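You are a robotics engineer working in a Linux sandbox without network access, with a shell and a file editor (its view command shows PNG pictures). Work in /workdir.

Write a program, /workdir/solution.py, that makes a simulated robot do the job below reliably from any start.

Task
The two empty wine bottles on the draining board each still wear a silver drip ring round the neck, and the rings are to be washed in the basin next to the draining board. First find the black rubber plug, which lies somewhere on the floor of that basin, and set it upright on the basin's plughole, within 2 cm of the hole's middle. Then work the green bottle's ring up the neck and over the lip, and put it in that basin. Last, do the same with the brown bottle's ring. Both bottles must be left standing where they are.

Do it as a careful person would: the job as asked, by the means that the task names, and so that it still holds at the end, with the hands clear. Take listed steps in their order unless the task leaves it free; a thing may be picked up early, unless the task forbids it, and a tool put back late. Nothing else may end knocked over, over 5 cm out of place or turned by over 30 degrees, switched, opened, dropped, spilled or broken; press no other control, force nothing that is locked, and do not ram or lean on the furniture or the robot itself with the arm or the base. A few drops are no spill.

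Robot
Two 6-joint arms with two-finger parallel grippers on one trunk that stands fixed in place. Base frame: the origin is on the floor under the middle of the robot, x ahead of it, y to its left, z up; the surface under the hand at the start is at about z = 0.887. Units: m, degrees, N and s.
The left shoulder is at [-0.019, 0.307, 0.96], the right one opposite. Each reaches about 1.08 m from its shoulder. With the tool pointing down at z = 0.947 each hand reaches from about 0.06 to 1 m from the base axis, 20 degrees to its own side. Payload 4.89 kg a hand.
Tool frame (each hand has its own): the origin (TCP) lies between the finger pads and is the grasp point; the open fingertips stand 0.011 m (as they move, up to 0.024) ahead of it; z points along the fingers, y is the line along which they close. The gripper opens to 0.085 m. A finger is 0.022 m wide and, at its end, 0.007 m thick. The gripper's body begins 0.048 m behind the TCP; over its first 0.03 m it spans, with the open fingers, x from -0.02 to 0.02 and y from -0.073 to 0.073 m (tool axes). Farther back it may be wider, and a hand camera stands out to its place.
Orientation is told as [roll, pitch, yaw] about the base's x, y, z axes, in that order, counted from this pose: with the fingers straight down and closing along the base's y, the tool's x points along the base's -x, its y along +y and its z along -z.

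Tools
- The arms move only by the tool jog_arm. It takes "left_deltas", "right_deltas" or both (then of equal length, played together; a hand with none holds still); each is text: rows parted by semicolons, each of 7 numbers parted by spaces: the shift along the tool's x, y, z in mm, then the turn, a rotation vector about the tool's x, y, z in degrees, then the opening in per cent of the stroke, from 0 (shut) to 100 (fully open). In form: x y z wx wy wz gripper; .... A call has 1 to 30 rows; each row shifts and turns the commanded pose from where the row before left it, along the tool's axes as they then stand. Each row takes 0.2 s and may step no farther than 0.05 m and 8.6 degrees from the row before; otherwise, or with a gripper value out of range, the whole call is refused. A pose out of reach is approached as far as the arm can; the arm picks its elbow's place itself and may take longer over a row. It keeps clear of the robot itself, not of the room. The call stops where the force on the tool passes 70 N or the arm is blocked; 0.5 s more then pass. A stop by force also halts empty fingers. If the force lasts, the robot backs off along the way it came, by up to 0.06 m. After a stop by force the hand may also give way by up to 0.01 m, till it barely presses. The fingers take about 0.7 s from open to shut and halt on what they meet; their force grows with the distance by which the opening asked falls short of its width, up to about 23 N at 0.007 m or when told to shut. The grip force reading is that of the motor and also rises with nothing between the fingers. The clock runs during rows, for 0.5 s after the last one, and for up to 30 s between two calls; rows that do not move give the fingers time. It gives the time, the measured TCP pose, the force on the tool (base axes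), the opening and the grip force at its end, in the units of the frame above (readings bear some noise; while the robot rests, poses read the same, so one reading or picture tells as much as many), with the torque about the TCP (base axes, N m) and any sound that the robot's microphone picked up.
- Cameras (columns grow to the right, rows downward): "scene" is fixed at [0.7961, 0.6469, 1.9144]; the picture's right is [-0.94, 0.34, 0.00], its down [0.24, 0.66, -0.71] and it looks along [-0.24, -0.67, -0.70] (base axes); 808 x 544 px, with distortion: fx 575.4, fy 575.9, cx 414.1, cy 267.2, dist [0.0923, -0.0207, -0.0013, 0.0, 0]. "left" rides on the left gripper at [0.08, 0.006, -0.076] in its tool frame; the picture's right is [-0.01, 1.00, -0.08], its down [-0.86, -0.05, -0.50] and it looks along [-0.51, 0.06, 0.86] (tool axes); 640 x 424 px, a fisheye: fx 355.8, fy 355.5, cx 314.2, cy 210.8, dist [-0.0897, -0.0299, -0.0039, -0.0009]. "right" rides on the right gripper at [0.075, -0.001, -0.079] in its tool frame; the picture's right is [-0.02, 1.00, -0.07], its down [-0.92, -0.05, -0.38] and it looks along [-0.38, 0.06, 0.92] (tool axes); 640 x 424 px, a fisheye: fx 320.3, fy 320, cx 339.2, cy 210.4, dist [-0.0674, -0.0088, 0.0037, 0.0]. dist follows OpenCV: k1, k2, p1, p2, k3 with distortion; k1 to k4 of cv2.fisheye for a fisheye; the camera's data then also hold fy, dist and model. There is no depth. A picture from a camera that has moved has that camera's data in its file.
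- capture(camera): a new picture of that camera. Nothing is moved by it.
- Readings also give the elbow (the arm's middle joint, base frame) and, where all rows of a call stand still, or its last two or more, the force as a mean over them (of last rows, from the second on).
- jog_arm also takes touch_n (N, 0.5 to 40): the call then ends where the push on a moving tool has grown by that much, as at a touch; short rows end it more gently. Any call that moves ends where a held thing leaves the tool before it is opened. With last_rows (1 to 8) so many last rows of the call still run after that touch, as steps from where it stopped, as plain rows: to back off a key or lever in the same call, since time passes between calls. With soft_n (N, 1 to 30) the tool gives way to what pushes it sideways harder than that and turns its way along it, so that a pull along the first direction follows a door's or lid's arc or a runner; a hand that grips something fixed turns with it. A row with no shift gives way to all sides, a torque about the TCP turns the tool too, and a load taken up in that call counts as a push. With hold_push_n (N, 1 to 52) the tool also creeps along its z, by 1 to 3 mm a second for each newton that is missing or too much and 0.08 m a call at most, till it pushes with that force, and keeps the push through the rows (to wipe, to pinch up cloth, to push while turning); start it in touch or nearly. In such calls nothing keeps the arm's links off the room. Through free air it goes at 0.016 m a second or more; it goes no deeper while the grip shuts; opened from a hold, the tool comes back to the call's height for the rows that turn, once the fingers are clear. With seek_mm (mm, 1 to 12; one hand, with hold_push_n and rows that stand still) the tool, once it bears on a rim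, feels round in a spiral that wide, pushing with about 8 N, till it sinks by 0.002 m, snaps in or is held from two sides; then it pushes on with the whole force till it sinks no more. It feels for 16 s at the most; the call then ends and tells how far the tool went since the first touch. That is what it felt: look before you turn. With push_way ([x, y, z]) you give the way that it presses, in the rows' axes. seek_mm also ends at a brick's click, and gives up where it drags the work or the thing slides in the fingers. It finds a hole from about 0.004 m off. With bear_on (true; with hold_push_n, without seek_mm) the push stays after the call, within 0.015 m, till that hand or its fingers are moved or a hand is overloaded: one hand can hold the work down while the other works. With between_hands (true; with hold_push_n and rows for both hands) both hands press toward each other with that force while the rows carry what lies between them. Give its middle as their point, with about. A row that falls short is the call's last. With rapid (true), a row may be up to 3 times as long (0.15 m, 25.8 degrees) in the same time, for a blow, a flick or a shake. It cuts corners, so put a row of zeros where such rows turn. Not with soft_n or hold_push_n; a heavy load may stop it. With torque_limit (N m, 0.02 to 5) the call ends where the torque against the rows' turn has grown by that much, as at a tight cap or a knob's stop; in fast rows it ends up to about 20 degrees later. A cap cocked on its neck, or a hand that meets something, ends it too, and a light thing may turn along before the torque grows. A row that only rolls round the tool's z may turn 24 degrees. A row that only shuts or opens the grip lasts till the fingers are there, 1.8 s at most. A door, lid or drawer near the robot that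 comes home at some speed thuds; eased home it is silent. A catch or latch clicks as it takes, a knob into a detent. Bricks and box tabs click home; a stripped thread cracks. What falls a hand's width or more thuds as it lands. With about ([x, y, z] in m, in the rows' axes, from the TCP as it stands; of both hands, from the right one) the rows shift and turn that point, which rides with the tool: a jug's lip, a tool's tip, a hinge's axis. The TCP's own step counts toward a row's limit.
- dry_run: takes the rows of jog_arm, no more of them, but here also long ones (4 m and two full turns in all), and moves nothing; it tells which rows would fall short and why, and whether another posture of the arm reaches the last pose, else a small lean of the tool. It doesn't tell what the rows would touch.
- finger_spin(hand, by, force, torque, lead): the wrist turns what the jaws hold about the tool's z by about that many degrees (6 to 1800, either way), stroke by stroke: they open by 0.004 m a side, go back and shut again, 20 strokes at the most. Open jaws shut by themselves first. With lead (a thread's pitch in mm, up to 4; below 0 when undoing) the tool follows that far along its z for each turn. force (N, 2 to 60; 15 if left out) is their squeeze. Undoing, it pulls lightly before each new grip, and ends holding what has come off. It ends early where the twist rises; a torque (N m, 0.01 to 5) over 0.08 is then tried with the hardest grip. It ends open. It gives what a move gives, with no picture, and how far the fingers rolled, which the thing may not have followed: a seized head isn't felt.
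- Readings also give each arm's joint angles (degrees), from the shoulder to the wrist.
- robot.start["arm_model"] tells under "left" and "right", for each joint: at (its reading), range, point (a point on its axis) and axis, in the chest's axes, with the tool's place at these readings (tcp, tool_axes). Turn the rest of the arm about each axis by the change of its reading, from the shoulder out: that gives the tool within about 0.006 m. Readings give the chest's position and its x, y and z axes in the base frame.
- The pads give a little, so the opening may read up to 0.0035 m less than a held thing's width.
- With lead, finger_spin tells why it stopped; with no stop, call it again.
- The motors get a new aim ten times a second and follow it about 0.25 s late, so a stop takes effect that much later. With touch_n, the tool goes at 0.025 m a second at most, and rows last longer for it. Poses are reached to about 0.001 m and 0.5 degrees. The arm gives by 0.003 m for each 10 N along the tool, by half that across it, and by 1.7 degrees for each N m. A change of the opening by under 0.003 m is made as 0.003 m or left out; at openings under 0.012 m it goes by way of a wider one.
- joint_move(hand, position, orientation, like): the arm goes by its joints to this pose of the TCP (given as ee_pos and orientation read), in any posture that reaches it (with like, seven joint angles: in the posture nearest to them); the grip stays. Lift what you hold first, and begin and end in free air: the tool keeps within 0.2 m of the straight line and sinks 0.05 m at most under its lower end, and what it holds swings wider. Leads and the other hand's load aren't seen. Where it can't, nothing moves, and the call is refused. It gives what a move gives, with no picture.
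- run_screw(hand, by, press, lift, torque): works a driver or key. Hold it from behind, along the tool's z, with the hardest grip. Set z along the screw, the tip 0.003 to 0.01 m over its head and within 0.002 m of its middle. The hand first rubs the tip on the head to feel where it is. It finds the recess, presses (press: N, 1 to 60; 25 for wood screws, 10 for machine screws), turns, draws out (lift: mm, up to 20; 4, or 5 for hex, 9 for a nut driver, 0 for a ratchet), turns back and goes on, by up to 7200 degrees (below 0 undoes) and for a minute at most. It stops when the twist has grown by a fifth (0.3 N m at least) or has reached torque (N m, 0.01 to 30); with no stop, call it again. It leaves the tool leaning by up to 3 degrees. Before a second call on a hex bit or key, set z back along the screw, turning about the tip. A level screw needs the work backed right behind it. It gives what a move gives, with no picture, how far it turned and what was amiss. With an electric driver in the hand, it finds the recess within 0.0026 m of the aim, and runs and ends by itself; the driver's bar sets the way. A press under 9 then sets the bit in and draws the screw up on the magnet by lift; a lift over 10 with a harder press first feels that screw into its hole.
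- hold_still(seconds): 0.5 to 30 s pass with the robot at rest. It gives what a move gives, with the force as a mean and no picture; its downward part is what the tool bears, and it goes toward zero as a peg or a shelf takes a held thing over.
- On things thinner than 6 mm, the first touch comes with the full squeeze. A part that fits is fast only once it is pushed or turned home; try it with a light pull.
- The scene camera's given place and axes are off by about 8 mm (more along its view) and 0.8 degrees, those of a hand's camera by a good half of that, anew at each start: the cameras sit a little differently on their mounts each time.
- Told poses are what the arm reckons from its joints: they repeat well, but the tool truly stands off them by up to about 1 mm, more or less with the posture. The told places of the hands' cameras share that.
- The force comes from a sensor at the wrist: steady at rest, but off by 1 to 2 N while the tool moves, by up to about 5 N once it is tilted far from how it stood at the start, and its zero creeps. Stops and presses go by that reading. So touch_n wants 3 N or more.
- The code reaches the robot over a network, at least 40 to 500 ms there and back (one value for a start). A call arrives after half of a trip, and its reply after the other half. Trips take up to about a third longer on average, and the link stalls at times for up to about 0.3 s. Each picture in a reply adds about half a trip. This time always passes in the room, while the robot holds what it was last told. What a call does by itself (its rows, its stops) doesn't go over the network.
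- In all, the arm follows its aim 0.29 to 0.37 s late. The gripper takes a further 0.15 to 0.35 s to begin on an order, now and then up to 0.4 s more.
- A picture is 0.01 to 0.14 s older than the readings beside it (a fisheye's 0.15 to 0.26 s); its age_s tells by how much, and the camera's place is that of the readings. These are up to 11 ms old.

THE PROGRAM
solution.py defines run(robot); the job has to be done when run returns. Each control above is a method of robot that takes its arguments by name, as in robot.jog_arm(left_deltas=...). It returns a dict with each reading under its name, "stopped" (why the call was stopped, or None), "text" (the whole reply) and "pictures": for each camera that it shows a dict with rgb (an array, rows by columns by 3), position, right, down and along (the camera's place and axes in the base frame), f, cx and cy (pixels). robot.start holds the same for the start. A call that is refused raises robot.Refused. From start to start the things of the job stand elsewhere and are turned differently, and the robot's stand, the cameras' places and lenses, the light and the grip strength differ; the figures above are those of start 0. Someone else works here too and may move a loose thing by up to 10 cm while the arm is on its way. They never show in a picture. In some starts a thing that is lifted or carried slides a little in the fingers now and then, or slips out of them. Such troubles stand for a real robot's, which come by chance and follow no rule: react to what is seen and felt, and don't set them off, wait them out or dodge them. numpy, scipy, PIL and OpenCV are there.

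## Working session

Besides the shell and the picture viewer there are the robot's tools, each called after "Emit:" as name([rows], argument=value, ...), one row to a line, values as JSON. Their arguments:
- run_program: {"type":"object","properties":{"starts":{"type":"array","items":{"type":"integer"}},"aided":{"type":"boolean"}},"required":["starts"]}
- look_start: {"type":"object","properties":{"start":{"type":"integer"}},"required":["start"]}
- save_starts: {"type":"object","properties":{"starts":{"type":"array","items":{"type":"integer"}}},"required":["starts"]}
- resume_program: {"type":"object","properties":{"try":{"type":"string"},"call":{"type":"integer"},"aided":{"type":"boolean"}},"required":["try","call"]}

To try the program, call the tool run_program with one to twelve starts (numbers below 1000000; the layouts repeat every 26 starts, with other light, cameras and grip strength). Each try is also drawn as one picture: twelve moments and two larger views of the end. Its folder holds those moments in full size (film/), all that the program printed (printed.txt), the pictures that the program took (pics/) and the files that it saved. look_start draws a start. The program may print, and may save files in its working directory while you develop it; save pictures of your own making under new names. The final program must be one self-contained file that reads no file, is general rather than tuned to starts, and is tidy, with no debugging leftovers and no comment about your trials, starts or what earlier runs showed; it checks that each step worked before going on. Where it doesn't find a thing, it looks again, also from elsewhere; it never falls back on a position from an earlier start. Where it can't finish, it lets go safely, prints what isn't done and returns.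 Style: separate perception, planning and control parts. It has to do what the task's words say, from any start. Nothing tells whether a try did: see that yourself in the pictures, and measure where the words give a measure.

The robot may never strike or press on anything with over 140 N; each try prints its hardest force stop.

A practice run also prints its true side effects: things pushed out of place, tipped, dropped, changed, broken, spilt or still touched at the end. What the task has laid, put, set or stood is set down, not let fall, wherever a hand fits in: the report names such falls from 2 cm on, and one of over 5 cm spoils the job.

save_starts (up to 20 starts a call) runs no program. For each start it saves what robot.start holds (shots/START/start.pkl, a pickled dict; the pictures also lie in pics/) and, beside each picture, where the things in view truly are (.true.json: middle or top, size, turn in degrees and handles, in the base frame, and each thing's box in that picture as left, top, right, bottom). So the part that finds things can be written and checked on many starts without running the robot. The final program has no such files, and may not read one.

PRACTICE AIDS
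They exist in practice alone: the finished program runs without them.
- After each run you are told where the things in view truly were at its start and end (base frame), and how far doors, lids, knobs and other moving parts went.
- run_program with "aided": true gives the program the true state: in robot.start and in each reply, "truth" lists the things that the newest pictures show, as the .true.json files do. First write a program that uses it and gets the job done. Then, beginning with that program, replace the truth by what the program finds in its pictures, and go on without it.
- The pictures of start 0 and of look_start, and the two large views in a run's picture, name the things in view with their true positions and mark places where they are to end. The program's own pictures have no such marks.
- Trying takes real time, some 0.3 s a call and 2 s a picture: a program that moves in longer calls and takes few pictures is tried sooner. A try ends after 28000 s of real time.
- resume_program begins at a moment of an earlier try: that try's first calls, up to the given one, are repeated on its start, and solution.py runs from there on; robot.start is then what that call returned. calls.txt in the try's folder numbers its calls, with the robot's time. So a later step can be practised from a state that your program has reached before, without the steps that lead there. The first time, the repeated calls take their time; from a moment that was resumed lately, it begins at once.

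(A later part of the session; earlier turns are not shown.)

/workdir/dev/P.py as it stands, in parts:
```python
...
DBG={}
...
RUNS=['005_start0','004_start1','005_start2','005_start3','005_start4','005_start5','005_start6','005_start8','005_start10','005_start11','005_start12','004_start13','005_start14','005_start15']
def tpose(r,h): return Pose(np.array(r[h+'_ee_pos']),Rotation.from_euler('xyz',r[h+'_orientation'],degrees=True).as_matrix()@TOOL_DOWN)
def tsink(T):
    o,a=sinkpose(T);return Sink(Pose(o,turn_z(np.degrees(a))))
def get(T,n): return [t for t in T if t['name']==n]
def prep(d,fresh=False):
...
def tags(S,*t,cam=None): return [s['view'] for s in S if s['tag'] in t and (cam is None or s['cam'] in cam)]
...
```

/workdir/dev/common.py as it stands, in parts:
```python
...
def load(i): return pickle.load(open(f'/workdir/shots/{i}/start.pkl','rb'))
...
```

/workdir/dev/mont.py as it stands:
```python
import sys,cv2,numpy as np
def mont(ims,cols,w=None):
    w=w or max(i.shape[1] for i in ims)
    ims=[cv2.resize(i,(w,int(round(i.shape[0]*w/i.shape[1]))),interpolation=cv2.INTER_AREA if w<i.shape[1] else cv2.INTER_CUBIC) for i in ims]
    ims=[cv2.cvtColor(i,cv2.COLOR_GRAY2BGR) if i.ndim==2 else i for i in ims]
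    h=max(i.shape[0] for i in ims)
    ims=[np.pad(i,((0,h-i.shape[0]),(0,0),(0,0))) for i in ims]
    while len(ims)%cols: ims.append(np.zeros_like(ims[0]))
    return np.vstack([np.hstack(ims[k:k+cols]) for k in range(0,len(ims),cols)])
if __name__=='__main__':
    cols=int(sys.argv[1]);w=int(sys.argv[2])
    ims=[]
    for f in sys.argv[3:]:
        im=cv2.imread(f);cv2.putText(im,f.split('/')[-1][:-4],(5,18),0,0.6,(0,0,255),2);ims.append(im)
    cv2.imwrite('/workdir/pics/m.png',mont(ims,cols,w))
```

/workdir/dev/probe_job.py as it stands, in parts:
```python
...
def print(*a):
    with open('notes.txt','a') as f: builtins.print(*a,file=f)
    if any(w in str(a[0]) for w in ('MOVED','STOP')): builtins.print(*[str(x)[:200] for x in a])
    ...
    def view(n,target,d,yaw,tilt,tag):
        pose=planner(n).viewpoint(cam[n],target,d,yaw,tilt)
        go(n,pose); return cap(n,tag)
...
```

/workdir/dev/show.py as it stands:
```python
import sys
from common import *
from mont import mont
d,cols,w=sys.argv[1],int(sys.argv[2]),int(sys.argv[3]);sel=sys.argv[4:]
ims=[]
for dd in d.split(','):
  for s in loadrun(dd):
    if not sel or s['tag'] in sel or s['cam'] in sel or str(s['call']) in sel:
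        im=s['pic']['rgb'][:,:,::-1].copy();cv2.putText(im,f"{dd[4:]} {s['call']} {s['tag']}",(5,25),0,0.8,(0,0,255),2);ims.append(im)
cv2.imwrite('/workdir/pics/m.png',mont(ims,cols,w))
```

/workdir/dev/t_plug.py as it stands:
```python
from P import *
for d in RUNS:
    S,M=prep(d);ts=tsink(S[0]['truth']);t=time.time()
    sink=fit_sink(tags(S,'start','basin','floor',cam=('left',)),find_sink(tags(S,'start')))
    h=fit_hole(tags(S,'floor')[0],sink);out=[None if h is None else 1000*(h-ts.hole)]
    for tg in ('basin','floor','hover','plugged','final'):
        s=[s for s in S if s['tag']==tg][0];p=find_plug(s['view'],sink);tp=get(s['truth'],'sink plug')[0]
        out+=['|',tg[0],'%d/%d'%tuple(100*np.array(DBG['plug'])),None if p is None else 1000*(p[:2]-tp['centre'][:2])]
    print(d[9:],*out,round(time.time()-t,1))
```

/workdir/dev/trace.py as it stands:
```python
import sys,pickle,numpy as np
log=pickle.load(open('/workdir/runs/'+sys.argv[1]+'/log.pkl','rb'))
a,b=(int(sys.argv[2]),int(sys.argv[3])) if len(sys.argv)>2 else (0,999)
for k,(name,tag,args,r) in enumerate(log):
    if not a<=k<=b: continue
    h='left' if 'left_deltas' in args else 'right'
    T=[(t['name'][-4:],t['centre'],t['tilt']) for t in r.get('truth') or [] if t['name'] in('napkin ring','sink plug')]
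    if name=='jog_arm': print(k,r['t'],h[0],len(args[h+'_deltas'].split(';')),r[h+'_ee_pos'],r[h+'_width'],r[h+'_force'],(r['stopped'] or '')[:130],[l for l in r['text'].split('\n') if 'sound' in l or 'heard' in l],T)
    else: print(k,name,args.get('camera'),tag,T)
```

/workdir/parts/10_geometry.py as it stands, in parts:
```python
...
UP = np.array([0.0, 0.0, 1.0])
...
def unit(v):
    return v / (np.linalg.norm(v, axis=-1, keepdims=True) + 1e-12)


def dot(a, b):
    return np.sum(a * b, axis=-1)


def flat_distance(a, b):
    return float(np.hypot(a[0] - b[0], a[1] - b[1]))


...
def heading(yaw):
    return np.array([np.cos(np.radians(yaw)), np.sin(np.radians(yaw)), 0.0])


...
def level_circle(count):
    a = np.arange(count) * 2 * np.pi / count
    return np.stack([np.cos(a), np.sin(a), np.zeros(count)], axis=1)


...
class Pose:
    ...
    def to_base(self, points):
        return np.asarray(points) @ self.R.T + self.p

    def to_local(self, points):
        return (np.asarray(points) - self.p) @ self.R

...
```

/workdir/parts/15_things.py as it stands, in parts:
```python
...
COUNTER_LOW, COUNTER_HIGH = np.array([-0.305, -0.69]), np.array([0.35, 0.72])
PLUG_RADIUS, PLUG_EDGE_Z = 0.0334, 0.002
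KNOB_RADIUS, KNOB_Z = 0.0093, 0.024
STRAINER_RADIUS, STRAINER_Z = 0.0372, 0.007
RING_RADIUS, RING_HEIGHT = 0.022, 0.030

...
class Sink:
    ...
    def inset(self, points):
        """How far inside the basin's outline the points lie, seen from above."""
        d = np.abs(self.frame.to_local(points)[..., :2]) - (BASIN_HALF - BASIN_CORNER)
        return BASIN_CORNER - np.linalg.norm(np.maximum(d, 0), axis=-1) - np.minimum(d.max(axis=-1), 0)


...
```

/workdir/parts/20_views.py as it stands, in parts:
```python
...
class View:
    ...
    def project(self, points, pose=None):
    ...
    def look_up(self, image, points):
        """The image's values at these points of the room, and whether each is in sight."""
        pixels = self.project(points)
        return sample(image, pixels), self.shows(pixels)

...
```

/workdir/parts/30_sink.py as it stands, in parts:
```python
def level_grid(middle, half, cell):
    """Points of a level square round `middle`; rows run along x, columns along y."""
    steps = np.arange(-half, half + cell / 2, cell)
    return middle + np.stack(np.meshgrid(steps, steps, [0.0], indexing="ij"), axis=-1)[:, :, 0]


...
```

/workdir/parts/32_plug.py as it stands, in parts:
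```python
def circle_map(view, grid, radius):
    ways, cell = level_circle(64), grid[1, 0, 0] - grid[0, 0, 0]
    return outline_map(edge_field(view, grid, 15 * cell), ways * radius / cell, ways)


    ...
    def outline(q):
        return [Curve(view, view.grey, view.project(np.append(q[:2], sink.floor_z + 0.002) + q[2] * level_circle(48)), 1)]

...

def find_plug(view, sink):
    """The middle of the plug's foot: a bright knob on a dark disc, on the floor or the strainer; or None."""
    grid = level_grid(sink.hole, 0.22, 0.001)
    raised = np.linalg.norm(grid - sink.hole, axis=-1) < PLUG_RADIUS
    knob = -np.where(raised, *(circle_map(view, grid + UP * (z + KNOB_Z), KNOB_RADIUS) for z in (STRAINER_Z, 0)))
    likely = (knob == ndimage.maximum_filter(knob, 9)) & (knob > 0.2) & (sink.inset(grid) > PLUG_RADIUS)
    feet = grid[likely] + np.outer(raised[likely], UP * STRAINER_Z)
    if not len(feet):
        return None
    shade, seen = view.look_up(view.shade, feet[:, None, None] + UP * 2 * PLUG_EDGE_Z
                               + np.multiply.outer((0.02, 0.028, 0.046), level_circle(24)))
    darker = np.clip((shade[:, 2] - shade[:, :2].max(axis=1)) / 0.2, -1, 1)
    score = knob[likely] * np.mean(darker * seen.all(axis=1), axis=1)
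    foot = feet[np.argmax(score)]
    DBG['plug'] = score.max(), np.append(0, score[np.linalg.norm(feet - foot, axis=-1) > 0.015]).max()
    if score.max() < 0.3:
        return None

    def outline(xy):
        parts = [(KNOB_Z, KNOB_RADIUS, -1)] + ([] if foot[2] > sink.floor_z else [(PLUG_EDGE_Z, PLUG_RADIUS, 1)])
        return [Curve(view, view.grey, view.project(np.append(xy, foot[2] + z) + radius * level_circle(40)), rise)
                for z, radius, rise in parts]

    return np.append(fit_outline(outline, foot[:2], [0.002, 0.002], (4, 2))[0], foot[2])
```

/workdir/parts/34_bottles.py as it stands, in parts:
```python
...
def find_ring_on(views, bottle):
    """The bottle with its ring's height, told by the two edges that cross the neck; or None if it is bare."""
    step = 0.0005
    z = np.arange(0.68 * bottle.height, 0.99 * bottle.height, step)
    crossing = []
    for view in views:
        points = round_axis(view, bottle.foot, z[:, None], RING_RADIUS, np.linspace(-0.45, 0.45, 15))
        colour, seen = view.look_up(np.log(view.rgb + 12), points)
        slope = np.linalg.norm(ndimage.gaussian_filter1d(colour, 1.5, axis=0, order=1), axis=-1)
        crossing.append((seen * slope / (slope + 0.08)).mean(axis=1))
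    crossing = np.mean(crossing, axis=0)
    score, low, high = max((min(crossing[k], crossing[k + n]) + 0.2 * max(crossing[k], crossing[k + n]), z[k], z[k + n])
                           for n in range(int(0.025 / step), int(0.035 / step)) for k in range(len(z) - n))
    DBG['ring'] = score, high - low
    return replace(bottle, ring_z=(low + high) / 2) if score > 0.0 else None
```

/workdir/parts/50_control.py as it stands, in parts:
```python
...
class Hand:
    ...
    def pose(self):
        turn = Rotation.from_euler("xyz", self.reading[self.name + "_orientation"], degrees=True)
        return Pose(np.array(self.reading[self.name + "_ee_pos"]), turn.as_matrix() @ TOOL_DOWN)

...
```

```bash
cd /workdir && python - <<'EOF'
s=open('parts/32_plug.py').read()
a=s.index("def find_plug");b=s.index("    def outline(xy):")
s=s[:a]+'''def plug_likeness(view, feet):
    """For each place, 0 to 1: a bright knob over a smooth disc that is darker than the floor."""
    def circles(z, radii):
        return view.look_up(view.shade, feet[:, None, None] + z * UP + np.multiply.outer(radii, level_circle(42)))

    knob, _ = circles(KNOB_Z, np.array([0.6, 0.7, 0.8, 0.9, 1.0, 1.35]) * KNOB_RADIUS)
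    disc, seen = circles(2 * PLUG_EDGE_Z, np.array([0.5, 0.65, 0.85, 1.4]) * PLUG_RADIUS)
    bright = np.clip((knob[:, :-1].max(axis=1) - knob[:, -1]) / 0.3, 0, 1).mean(axis=1)
    darker = np.mean(np.clip((disc[:, 3] - disc[:, 1:3].max(axis=1)) / 0.2, -1, 1) * seen.all(axis=1), axis=1)
    rough = np.abs(np.roll(disc, 3, axis=2) + np.roll(disc, -3, axis=2) - 2 * disc)[:, :3]
    return bright * darker / (1 + (np.median(rough, axis=2).mean(axis=1) / 0.15) ** 2)


def find_plug(view, sink):
    """The middle of the plug's foot, on the floor or on the strainer; or None."""
    grid = level_grid(sink.hole, 0.22, 0.001)
    raised = np.linalg.norm(grid - sink.hole, axis=-1) < PLUG_RADIUS
    knob = -np.where(raised, *(circle_map(view, grid + UP * (z + KNOB_Z), KNOB_RADIUS) for z in (STRAINER_Z, 0)))
    likely = (knob == ndimage.maximum_filter(knob, 9)) & (knob > 0.2) & (sink.inset(grid) > PLUG_RADIUS)
    if not likely.any():
        return None
    feet = grid[likely] + np.outer(raised[likely], UP * STRAINER_Z)
    score = np.sqrt(knob[likely]) * plug_likeness(view, feet)
    foot = feet[np.argmax(score)]
    DBG['plug'] = score.max(), np.append(0, score[np.linalg.norm(feet - foot, axis=-1) > 0.015]).max()
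    if score.max() < 0.3:
        return None

'''+s[b:]
open('parts/32_plug.py','w').write(s)
EOF
cd dev; python t_plug.py | sed 's/\[[^]]*\]//g'; python show.py 005_start6,005_start15,005_start10 4 480 before overfloor1 released1 final; for i in 10 11 15; do python trace.py 005_start$i | grep -E "released|final" | cut -c1-200; done
```

```text
0  | b 86/5  | f 86/9  | h 70/10  | p 54/8  | f 87/14  1.2
1  | b 85/4  | f 66/4  | h 54/3  | p 54/5  | f 88/10  1.1
2  | b 75/4  | f 68/13  | h 66/5  | p 62/5  | f 79/11  1.0
3  | b 91/2  | f 90/2  | h 73/5  | p 64/8  | f 90/12  1.1
4  | b 90/1  | f 82/8  | h 43/4  | p 38/4  | f 88/12  1.1
5  | b 80/2  | f 80/3  | h 61/2  | p 33/4  | f 86/14  1.1
6  | b 83/6  | f 78/14  | h 52/9  | p 69/8  | f 88/8  1.1
8  | b 76/1  | f 77/11  | h 66/3  | p 52/7  | f 91/11  1.0
10  | b 79/3  | f 79/8  | h 52/5  | p 62/7  | f 89/13  1.0
11  | b 73/4  | f 65/9  | h 37/2  | p 67/3  | f 88/14  1.0
12  | b 87/3  | f 87/9  | h 78/5  | p 58/6  | f 88/13  1.1
13  | b 82/7  | f 84/8  | h 62/9  | p 31/8  | f 79/10  1.0
14  | b 83/5  | f 86/6  | h 53/2  | p 42/7  | f 86/9  1.0
15  | b 84/7  | f 86/9  | h 39/5  | p 32/2  | f 89/9  1.1
48 capture right released0 [('plug', [0.808, 0.091, 0.672], 0), ('ring', [0.711, 0.001, 0.666], 0), ('ring', [1.009, -0.339, 1.14], 0)]
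73 capture right released1 [('plug', [0.808, 0.091, 0.672], 0), ('ring', [0.711, 0.001, 0.666], 0), ('ring', [0.667, 0.166, 0.666], 0)]
75 capture right final [('plug', [0.808, 0.091, 0.672], 0), ('ring', [0.711, 0.001, 0.666], 0), ('ring', [0.667, 0.166, 0.666], 0)]
76 capture scene final [('plug', [0.808, 0.091, 0.672], 0), ('ring', [0.711, 0.001, 0.666], 0), ('ring', [0.667, 0.166, 0.666], 0)]
60 capture right released0 [('plug', [0.671, 0.153, 0.662], 7), ('ring', [0.636, 0.063, 0.658], 0), ('ring', [0.755, -0.318, 1.127], 0)]
84 capture right released1 [('plug', [0.671, 0.153, 0.662], 7), ('ring', [0.636, 0.063, 0.658], 0), ('ring', [0.531, 0.226, 0.658], 0)]
86 capture right final [('plug', [0.671, 0.153, 0.662], 7), ('ring', [0.636, 0.063, 0.658], 0), ('ring', [0.531, 0.226, 0.658], 0)]
87 capture scene final [('plug', [0.671, 0.153, 0.662], 7), ('ring', [0.636, 0.063, 0.658], 0), ('ring', [0.531, 0.226, 0.658], 0)]
48 capture right released0 [('plug', [0.766, 0.085, 0.662], 0), ('ring', [0.731, -0.004, 0.655], 0), ('ring', [0.846, -0.432, 1.115], 0)]
72 capture right released1 [('plug', [0.766, 0.085, 0.662], 0), ('ring', [0.731, -0.004, 0.655], 0), ('ring', [0.665, 0.048, 0.655], 0)]
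74 capture right final [('plug', [0.766, 0.085, 0.662], 0), ('ring', [0.731, -0.004, 0.655], 0), ('ring', [0.665, 0.048, 0.655], 0)]
75 capture scene final [('plug', [0.766, 0.085, 0.662], 0), ('ring', [0.731, -0.004, 0.655], 0), ('ring', [0.665, 0.048, 0.655], 0)]
```

View /workdir/pics/m.png

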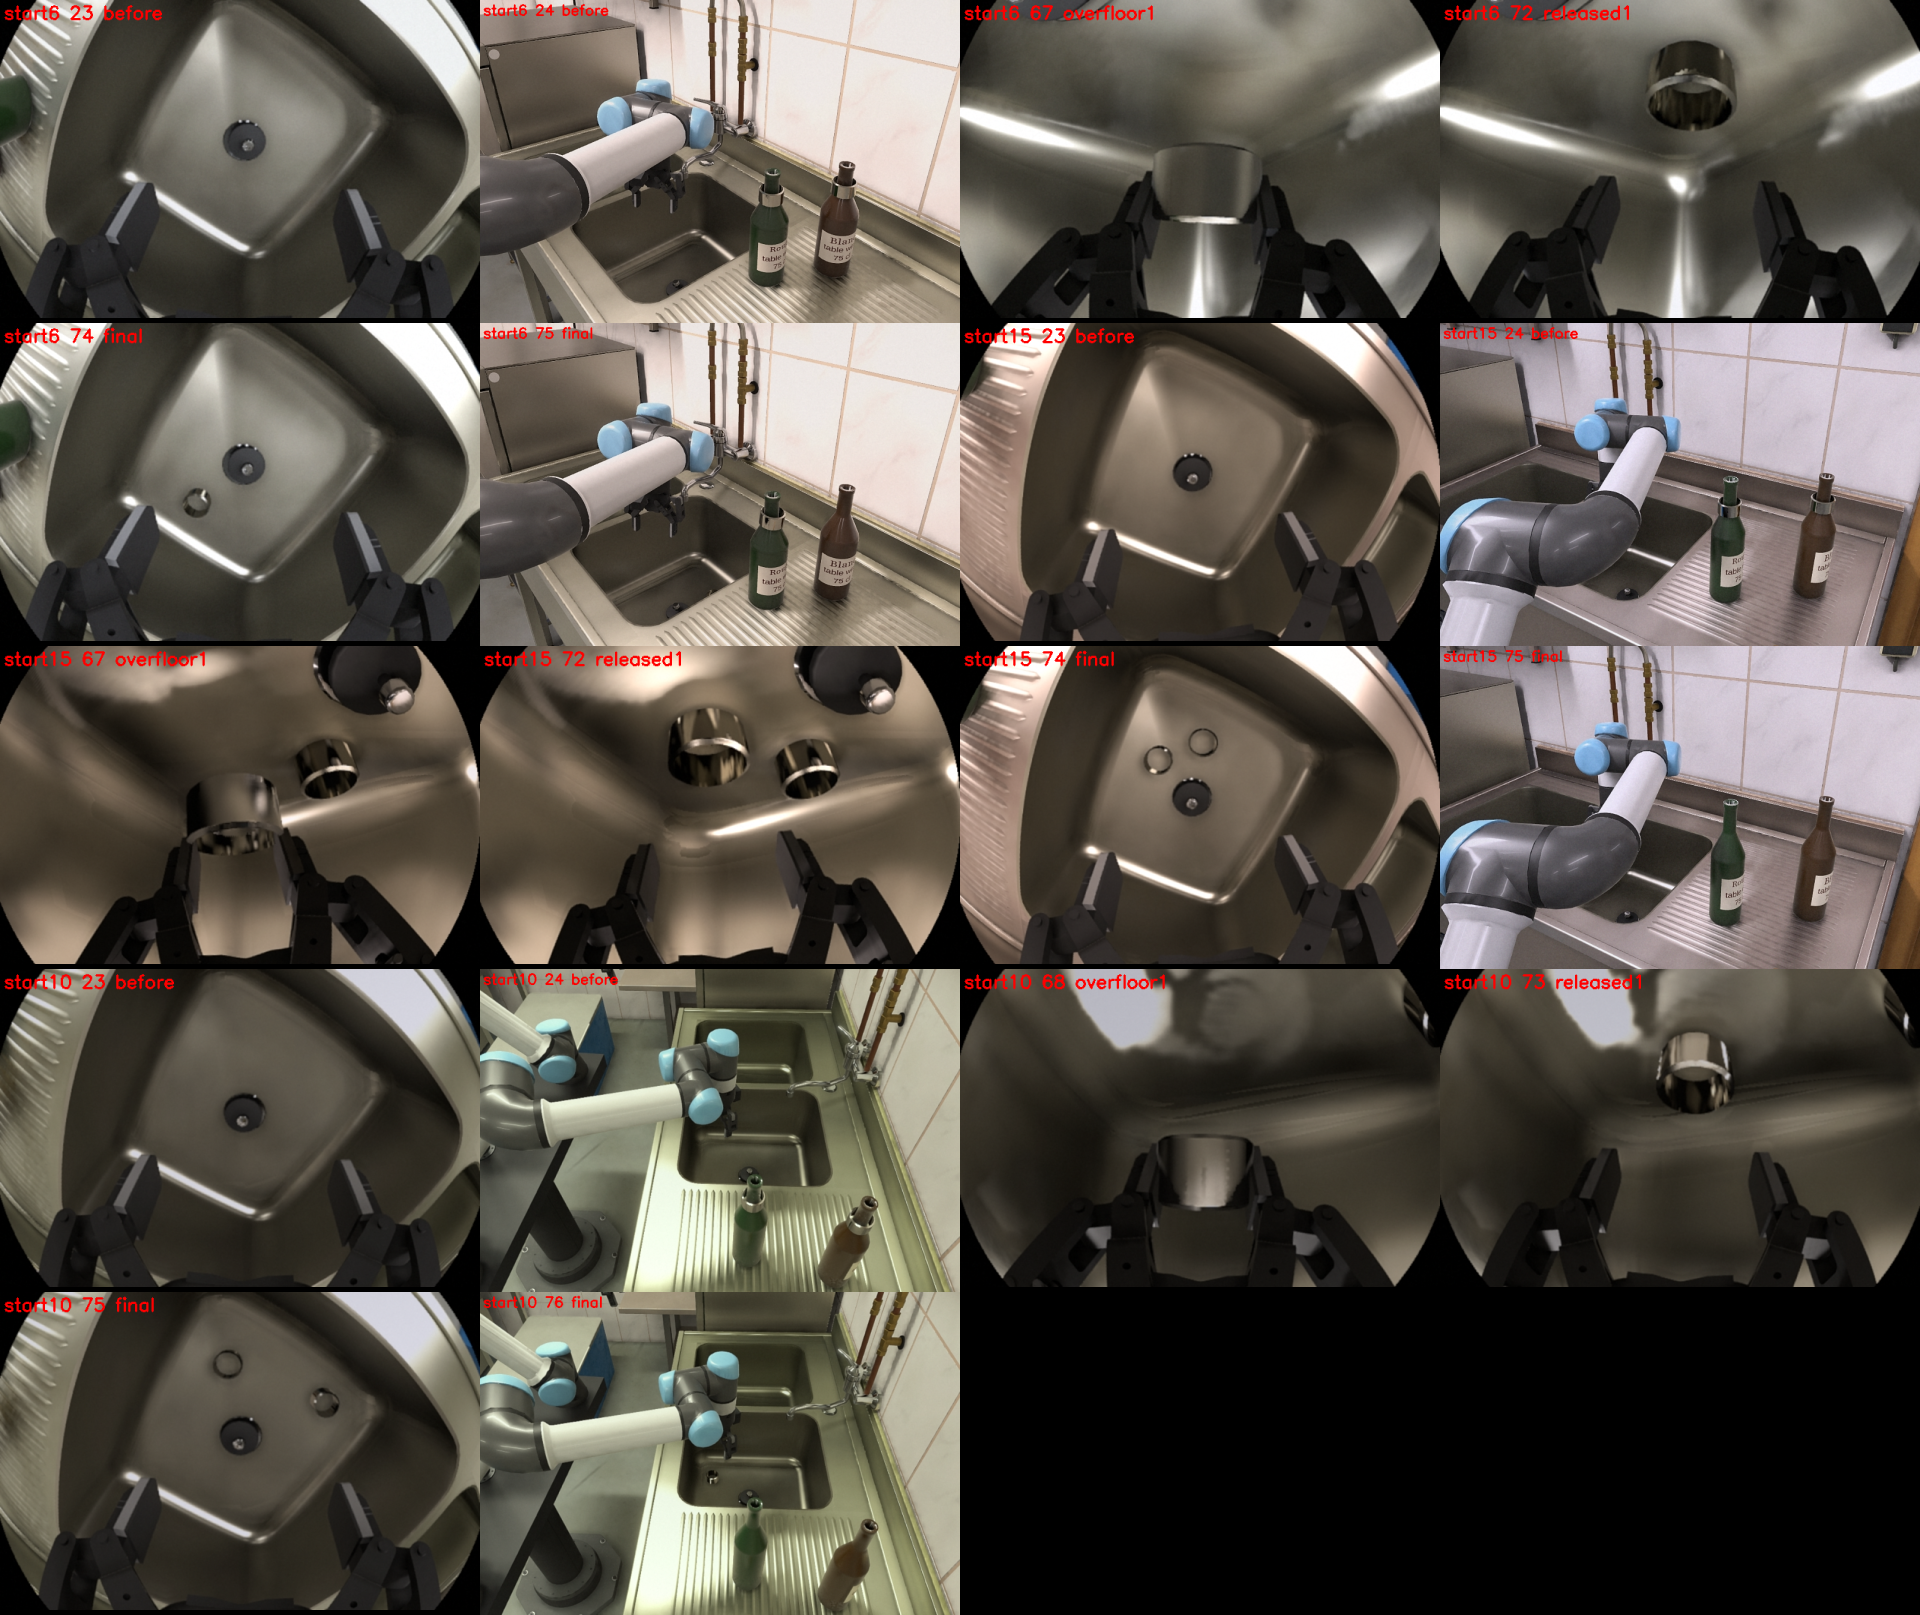

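```bash
cd /workdir/dev && cat > slide.py <<'EOF'
from P import *
for d in RUNS:
    log=pickle.load(open(f'/workdir/runs/{d}/log.pkl','rb'));out=[];last=None
    for k,(name,tag,args,r) in enumerate(log):
        if name!='jog_arm': continue
        h='left' if 'left_deltas' in args else 'right';P=tpose(r,h)
        shut=float(args[h+'_deltas'].split()[-1])==0
        if not shut: last=None;continue
        T=[t for t in r['truth'] if t['name'] in('napkin ring','sink plug')]
        t=min(T,key=lambda t:np.linalg.norm(P.p-t['centre']));c=1000*P.to_local(t['centre'])
        if last is None: t0,p0=r['t'],P.p
        elif np.linalg.norm(c-last[0])>2.5: print(d,k,t['name'],'t',round(last[1]-t0,1),round(r['t']-t0,1),'moved',100*(P.p-p0),last[0],c,'tilt',t['tilt'],r[h+'_width'],(r['stopped'] or '')[:60])
        last=(c,r['t'])
EOF
python slide.py; python trace.py 005_start6 38 46 | cut -c1-330; sed -i 's/KNOB_Z), KNOB_RADIUS) for z/KNOB_Z), 0.01) for z/' ../parts/32_plug.py;  python t_plug.py | sed 's/\[[^]]*\]//g'
```

```text
005_start4 67 napkin ring t 10.4 17.4 moved [ -6.5  50.6 -41.4] [ 2.4  2.2 11.3] [ 3.5 -0.3  8.7] tilt 10 0.0448 
005_start6 40 napkin ring t 5.5 8.6 moved [ 0. -0.  8.] [ 5.2 -0.  10.9] [60.9 -2.3 68.4] tilt 5 0.0124 stopped in row 11 (right hand): the held thing left the tool
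005_start6 42 sink plug t 8.6 13.7 moved [  8.6  34.1 -37.8] [60.9 -2.3 68.4] [120.  -70.2   4.2] tilt 9 0.0 
005_start6 44 sink plug t 13.7 15.6 moved [  8.6  34.  -42.4] [120.  -70.2   4.2] [ 94.  -70.1 -33.4] tilt 9 0.0 
005_start6 45 sink plug t 15.6 19.6 moved [  8.6  34.1 -44.2] [ 94.  -70.1 -33.4] [ 83.1 -70.5 -48.6] tilt 9 0.0 stopped in row 17 (right hand): the force on the tool change
005_start6 66 napkin ring t 10.4 16.5 moved [ -4.8  34.6 -37.7] [ 0.7 -0.2 11.7] [ 3.7  0.6 15.6] tilt 9 0.0437 
005_start6 68 napkin ring t 16.5 18.4 moved [ -4.8  34.6 -42.2] [ 3.7  0.6 15.6] [ 6.7  0.2 19.4] tilt 8 0.0437 
005_start14 66 napkin ring t 9.9 16.9 moved [-24.9  66.8 -38.7] [ 2.6 -1.1 11.6] [ 4.6  1.  13. ] tilt 4 0.0384 
005_start15 62 napkin ring t 1.6 6.1 moved [ 0.  -0.   5.3] [ 2.2 -1.   8.6] [14.6  0.1 20.5] tilt 2 0.0445 
005_start15 66 napkin ring t 11.1 17.9 moved [-17.7  48.4 -39.2] [14.6  0.2 21.5] [14.   0.6 25.6] tilt 1 0.0432 
38 62.9 r 15 [0.767, -0.3285, 1.1634] 0.0437 [0.7, -0.7, -0.7]  [] [('plug', [0.742, -0.031, 0.673], 9), ('ring', [0.771, -0.328, 1.152], 1), ('ring', [0.901, -0.414, 1.112], 0)]
39 capture right lift0 [('plug', [0.742, -0.031, 0.673], 9), ('ring', [0.771, -0.328, 1.152], 1), ('ring', [0.901, -0.414, 1.112], 0)]
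40 66.0 r 19 [0.7672, -0.3286, 1.2034] 0.0124 [0.5, -1.4, -0.3] stopped in row 11 (right hand): the held thing left the tool; the commanded pose is now the measured one [] [('plug', [0.742, -0.031, 0.673], 9), ('ring', [0.773, -0.33, 1.112], 5), ('ring', [0.901, -0.414, 1.112], 0)]
41 capture right lift0 [('plug', [0.742, -0.031, 0.673], 9), ('ring', [0.773, -0.33, 1.112], 5), ('ring', [0.901, -0.414, 1.112], 0)]
42 71.1 r 18 [0.8528, 0.0122, 0.7451] 0.0 [0.7, -0.8, 0.7]  [] [('plug', [0.742, -0.031, 0.673], 9), ('ring', [0.773, -0.33, 1.112], 5), ('ring', [0.901, -0.414, 1.112], 0)]
43 capture right overfloor0 [('plug', [0.742, -0.031, 0.673], 9), ('ring', [0.773, -0.33, 1.112], 5), ('ring', [0.901, -0.414, 1.112], 0)]
44 73.0 r 4 [0.853, 0.012, 0.6994] 0.0 [0.1, -0.1, 0.7]  [] [('plug', [0.742, -0.031, 0.673], 9), ('ring', [0.773, -0.33, 1.112], 5), ('ring', [0.901, -0.414, 1.112], 0)]
45 77.0 r 19 [0.8529, 0.0124, 0.6807] 0.0 [1.6, -0.2, 1.4] stopped in row 17 (right hand): the force on the tool changed by as much as was asked; the commanded pose now lies on the row's li [] [('plug', [0.742, -0.031, 0.673], 9), ('ring', [0.773, -0.33, 1.112], 5), ('ring', [0.901, -0.414, 1.112], 0)]
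46 79.0 r 2 [0.8528, 0.0124, 0.6805] 0.0655 [1.2, -0.1, 0.8]  [] [('plug', [0.742, -0.031, 0.673], 9), ('ring', [0.773, -0.33, 1.112], 5), ('ring', [0.901, -0.414, 1.112], 0)]
0  | b 87/3  | f 85/9  | h 70/10  | p 59/6  | f 87/19  0.8
1  | b 85/3  | f 66/7  | h 55/2  | p 57/5  | f 88/9  0.7
2  | b 76/4  | f 67/15  | h 65/5  | p 62/5  | f 80/10  0.7
3  | b 91/2  | f 90/2  | h 72/5  | p 63/8  | f 90/14  0.7
4  | b 90/2  | f 78/7  | h 42/4  | p 38/4  | f 88/13  0.9
5  | b 77/2  | f 80/4  | h 60/2  | p 33/2  | f 86/14  0.9
6  | b 84/6  | f 77/17  | h 52/9  | p 63/8  | f 87/13  0.9
8  | b 78/0  | f 76/11  | h 62/3  | p 53/8  | f 92/12  0.9
10  | b 80/2  | f 79/8  | h 55/6  | p 60/6  | f 90/17  0.9
11  | b 73/4  | f 55/13  | h 38/2  | p 65/2  | f 89/17  0.9
12  | b 86/3  | f 87/9  | h 77/5  | p 58/6  | f 89/14  1.0
13  | b 78/7  | f 84/10  | h 64/8  | p 32/10  | f 79/9  1.1
14  | b 83/4  | f 86/6  | h 54/2  | p 43/7  | f 87/9  1.0
15  | b 84/8  | f 87/7  | h 37/5  | p 35/5  | f 89/12  1.0
```

```bash
cd /workdir && sed -i 's/KNOB_Z), 0.01) for z/KNOB_Z), KNOB_RADIUS) for z/; s/    if score.max() < 0.3:/    if score.max() < (0.2 if np.linalg.norm(view.pose.p - foot) < 0.28 else 0.35):/' parts/32_plug.py && sed -i 's/if score > 0.0 else None/if score > 0.35 else None/' parts/34_bottles.py && cat >> parts/15_things.py <<'EOF'
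@dataclass
class Ring:
    """A ring off its bottle, standing (axis up) or lying (axis level)."""
    middle: np.ndarray
    axis: np.ndarray


EOF
cat > parts/36_rings.py <<'EOF'
# ---- rings off their bottles

def structure(shade, blur):
    """The structure tensor: the edges' doubled angle as a vector, and their strength."""
    down, right = np.gradient(shade)
    tensor = cv2.GaussianBlur(np.dstack([right ** 2 - down ** 2, 2 * right * down, right ** 2 + down ** 2]), (0, 0), blur)
    return tensor[..., :2], tensor[..., 2]


def ring_likeness(view, grain, middles, axis):
    """For each of these close-set places, how well the picture's edges run along such a ring's."""
    eye = unit(view.pose.p - middles.mean(axis=0))
    axis = axis if dot(axis, eye) >= 0 else -axis
    aside = unit(np.cross(axis, eye))
    ways = level_circle(24) @ np.array([np.cross(aside, axis), aside, axis])
    near = np.roll(ways, 6, axis=0)[:13]
    rim, end = RING_RADIUS - 0.001, 0.5 * RING_HEIGHT * axis
    sides = np.array([side * RING_RADIUS * aside + along * end for side in (-1, 1) for along in (-0.6, -0.2, 0.2, 0.6)])
    points = np.vstack([rim * ways + end, RING_RADIUS * near - end, sides])
    runs = np.vstack([np.cross(axis, ways), np.cross(axis, near), np.tile(axis, (len(sides), 1))])
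    middle = middles.mean(axis=0)
    u, v = unit(view.project(middle + points + 0.001 * runs) - view.project(middle + points)).T
    found, seen = view.look_up(grain, middles[:, None] + points)
    return np.sum(seen * dot(found, np.stack([v * v - u * u, -2 * u * v], axis=1)), axis=1) / len(points)


def fit_loose_ring(views, grains, spot):
    """(score, ring) for the ring that best fits on the surface near `spot`."""
    fits = []
    for axis in [UP] + [heading(yaw) for yaw in range(0, 180, 12)]:
        middles = level_grid(spot + UP * (RING_HEIGHT / 2 if axis[2] else RING_RADIUS), 0.024, 0.002).reshape(-1, 3)
        score = np.mean([ring_likeness(view, grain, middles, axis) for view, grain in zip(views, grains)], axis=0)
        fits.append((score.max(), Ring(middles[score.argmax()], axis)))
    return max(fits, key=lambda fit: fit[0])


def find_loose_rings(views, middle, half, allowed):
    """The rings on a level surface round `middle`, where `allowed(points)` holds; the surest first."""
    grid = level_grid(middle, half + 0.03, 0.002)
    corners, grains = 0, []
    for view in views:
        shade, seen = view.look_up(view.shade, grid + UP * RING_RADIUS)
        angle, strength = structure(shade, 7)
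        corners = corners + seen * np.maximum(strength - np.linalg.norm(angle, axis=-1), 0) ** 0.25
        angle, strength = structure(view.shade, max(1.0, 0.4 / np.linalg.norm(view.pose.p - middle)))
        grains.append(angle / (strength[..., None] + 0.0006))
    likely = (corners == ndimage.maximum_filter(corners, 19)) & (corners > 0) & allowed(grid)
    spots = grid[likely][np.argsort(-corners[likely])[:10]]
    rings = []
    DBG['loose'] = []
    for score, ring in sorted((fit_loose_ring(views, grains, spot) for spot in spots), key=lambda fit: -fit[0]):
        if allowed(ring.middle) and all(flat_distance(ring.middle, other.middle) > 0.035 for other in rings):
            DBG['loose'].append(score)
            if score > 0.1:
                rings.append(ring)
    return rings


EOF
sed -i 's/RING_RADIUS, RING_HEIGHT = 0.022/RING_RADIUS, RING_HEIGHT = 0.0233/' parts/15_things.py
cat > dev/t_ring.py <<'EOF'
from P import *
for d in RUNS[int(sys.argv[1])::2]:
    S,M=prep(d);sink=tsink(S[0]['truth']);t=time.time();out=[]
    inb=lambda p:(sink.inset(p)>0.02)&(np.linalg.norm((p-sink.hole)[...,:2],axis=-1)>0.035)
    for tg in ('final','released0','released1'):
        s=[s for s in S if s['tag']==tg][0];T=[np.array(t['centre']) for t in get(s['truth'],'napkin ring')]
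        R=find_loose_rings([s['view']],sink.hole,0.2,inb);out+=['|']
        for r,sc in list(zip(R,DBG['loose']))[:3 if tg=='final' else 2]:
            out+=['%d:%d%s'%(100*sc,1000*min(np.linalg.norm(r.middle-x) for x in T),'' if r.axis[2] else 'L')]
    B=[t['centre'] for t in get(S[0]['truth'],'empty wine bottle')]
    onb=lambda p:(sink.inset(p)<-0.01)&np.all([np.linalg.norm((p-b)[...,:2],axis=-1)>0.05 for b in B],0)&np.all((sink.frame.to_local(p)[...,:2]>COUNTER_LOW+0.02)&(sink.frame.to_local(p)[...,:2]<COUNTER_HIGH-0.02),-1)
    find_loose_rings(tags(S,'board'),sink.frame.to_base([0,-0.42,0]),0.32,onb)
    print(d[9:],*out,'| board',int(100*DBG['loose'][0]),round(time.time()-t,1))
EOF
cd dev; python t_ring.py 0 & python t_ring.py 1 >/tmp/b.txt; wait; cat /tmp/b.txt
```

```text
0 | 78:3 58:5 34:189L | 70:1 27:132L | 73:1 28:153L | board 34 2.9
2 | 82:1 69:3 39:105L | 68:3 20:210L | 71:2 62:3 | board 30 2.6
4 | 87:3 84:3 36:104L | 72:3 27:172L | 74:3 67:2 | board 36 2.6
6 | 67:7 35:338L 30:142L | 31:644 26:476L | 72:2 39:133L | board 42 2.9
10 | 84:2 69:2 38:81L | 69:1 28:139L | 64:1 33:5 | board 31 2.4
12 | 82:1 74:1 35:103L | 65:1 43:227L | 70:3 64:1 | board 27 2.6
14 | 86:3 71:4 37:107L | 64:1 45:223L | 61:1 28:73 | board 24 2.2
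1 | 83:3 81:7 35:113L | 66:3 47:233L | 70:3 58:2 | board 24 2.7
3 | 76:1 70:1 37:179L | 74:1 27:132 | 72:2 54:1 | board 32 2.7
5 | 70:1 69:3 39:210L | 74:3 28:175 | 74:3 35:2 | board 25 2.4
8 | 90:5 68:3 37:105L | 68:2 20:128L | 66:1 23:109L | board 32 2.7
11 | 90:1 71:2 38:105L | 71:4 27:231L | 68:2 16:52L | board 33 2.6
13 | 89:3 79:1 34:301L | 70:2 45:221L | 69:1 26:87L | board 33 2.5
15 | 84:4 76:7 27:316L | 64:5 25:142L | 75:7 66:5 | board 37 2.2
```

```bash
cd /workdir/dev && cat > plugs.py <<'EOF'
from P import *
for d in RUNS:
    log=pickle.load(open(f'/workdir/runs/{d}/log.pkl','rb'));sink=tsink(log[0][3]['truth']);out=[];last=None
    for k,(name,tag,args,r) in enumerate(log):
        p=get(r.get('truth') or [],'sink plug')
        if not p or k>36: continue
        c=(*np.round(1000*(p[0]['centre']-sink.frame.p+0.241*UP)).astype(int).tolist(),p[0]['tilt'],round(1000*(p[0]['foot_top_z'][0]-sink.rim_z+.241)))
        if c!=last: out.append(str(k)+':%d,%d,%d t%d f%d |'%c)
        last=c
    print(d[9:],*out)
EOF
python plugs.py; python trace.py 005_start11 26 31 | cut -c1-150;python trace.py 005_start3 16 19 | cut -c1-150
```

```text
0 0:-127,-56,15 t0 f1 | 14:-127,-56,31 t0 f16 | 15:0,-1,30 t0 f16 | 16:0,-1,31 t0 f16 | 17:0,-1,21 t0 f7 |
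1 0:-33,59,16 t0 f1 | 15:-33,59,32 t0 f17 | 16:-1,0,33 t0 f18 | 17:-1,0,32 t0 f18 | 18:-1,0,23 t0 f8 |
2 0:-57,-50,16 t0 f1 | 13:-57,-51,16 t0 f1 | 14:-57,-51,32 t0 f17 | 15:1,-1,32 t0 f17 | 17:1,-1,23 t0 f8 |
3 0:-73,-53,15 t0 f1 | 13:-73,-53,16 t0 f1 | 14:-72,-53,31 t0 f17 | 15:0,0,32 t0 f17 | 16:0,0,31 t0 f17 | 17:0,-1,22 t0 f7 | 18:0,0,22 t0 f7 |
4 0:16,109,16 t0 f1 | 13:15,109,16 t0 f1 | 14:16,109,32 t0 f17 | 15:-1,0,32 t0 f18 | 16:-1,0,32 t0 f17 | 17:-1,0,22 t0 f7 |
5 0:61,53,16 t0 f1 | 13:61,54,16 t0 f1 | 14:60,54,31 t0 f17 | 15:0,0,32 t0 f17 | 16:0,1,32 t0 f17 | 17:0,1,23 t0 f8 |
6 0:45,109,15 t0 f1 | 13:47,110,16 t0 f1 | 14:41,113,17 t1 f2 | 15:-4,4,20 t1 f5 | 18:-5,6,19 t9 f-1 |
8 0:-138,-43,16 t0 f1 | 14:-138,-43,31 t0 f17 | 15:0,0,32 t0 f18 | 17:0,-1,23 t0 f8 |
10 0:-124,-17,16 t0 f1 | 14:-123,-18,32 t0 f17 | 15:1,-1,31 t0 f17 | 17:1,-1,23 t0 f8 |
11 0:-27,127,15 t0 f0 | 13:-26,131,15 t0 f1 | 14:-34,130,21 t1 f5 | 15:-7,4,21 t1 f5 | 16:-7,3,21 t1 f5 | 17:-7,4,20 t1 f5 | 18:-9,4,19 t8 f-2 | 25:-9,4,19 t7 f-1 | 26:-9,4,35 t7 f15 | 27:0,0,35 t7 f15 | 29:1,0,21 t7 f1 |
12 0:-47,-78,15 t0 f1 | 14:-47,-78,31 t0 f16 | 15:1,0,31 t0 f17 | 17:1,0,22 t0 f7 |
13 0:-98,45,16 t0 f1 | 15:-98,45,32 t0 f17 | 16:0,0,31 t0 f17 | 18:0,0,23 t0 f8 |
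14 0:-29,56,15 t0 f1 | 13:-28,56,15 t0 f1 | 14:-28,56,32 t0 f17 | 15:1,1,31 t0 f17 | 17:1,1,22 t0 f7 |
15 0:75,113,15 t0 f1 | 13:74,114,15 t0 f1 | 14:74,114,31 t0 f16 | 15:0,0,31 t0 f17 | 16:0,0,31 t0 f16 | 17:0,0,22 t0 f7 |
26 31.9 l 5 [0.6651, 0.1563, 0.6972] 0.0196 [-0.6, 0.2, -0.5]  [] [('plug', [0.661, 0.157, 0.676], 7), ('ring', [0.586, -0.24, 1.127], 0), ('ring', [0
27 32.8 l 1 [0.6739, 0.1523, 0.6969] 0.0196 [-0.5, 0.4, -0.1]  [] [('plug', [0.67, 0.153, 0.676], 7), ('ring', [0.586, -0.24, 1.127], 0), ('ring', [0.
28 capture left held [('plug', [0.67, 0.153, 0.676], 7), ('ring', [0.586, -0.24, 1.127], 0), ('ring', [0.755, -0.318, 1.127], 0)]
29 36.0 l 15 [0.6745, 0.1524, 0.6831] 0.0196 [1.0, -0.7, -0.8] stopped in row 13 (left hand): the force on the tool changed by as much as was asked; t
30 37.7 l 2 [0.6745, 0.1523, 0.6831] 0.05 [-0.3, -0.4, 0.3]  [] [('plug', [0.671, 0.153, 0.662], 7), ('ring', [0.586, -0.24, 1.127], 0), ('ring', [0.7
31 39.0 l 3 [0.6735, 0.1519, 0.7409] 0.0496 [0.0, -0.2, -0.5]  [] [('plug', [0.671, 0.153, 0.662], 7), ('ring', [0.586, -0.24, 1.127], 0), ('ring', [0
16 capture left held [('plug', [0.776, -0.057, 0.682], 0), ('ring', [0.564, -0.375, 1.114], 0), ('ring', [0.725, -0.613, 1.114], 0)]
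17 24.2 l 15 [0.7773, -0.0602, 0.6969] 0.0195 [0.7, -1.0, -0.5] stopped in row 10 (left hand): the force on the tool changed by as much as was asked; 
18 26.1 l 2 [0.7772, -0.0604, 0.6971] 0.0499 [0.4, -0.2, -0.5]  [] [('plug', [0.776, -0.057, 0.673], 0), ('ring', [0.564, -0.375, 1.114], 0), ('ring',
19 27.5 l 3 [0.7778, -0.0606, 0.7505] 0.0499 [0.5, -0.4, -1.0]  [] [('plug', [0.776, -0.057, 0.673], 0), ('ring', [0.564, -0.375, 1.114], 0), ('ring',
```

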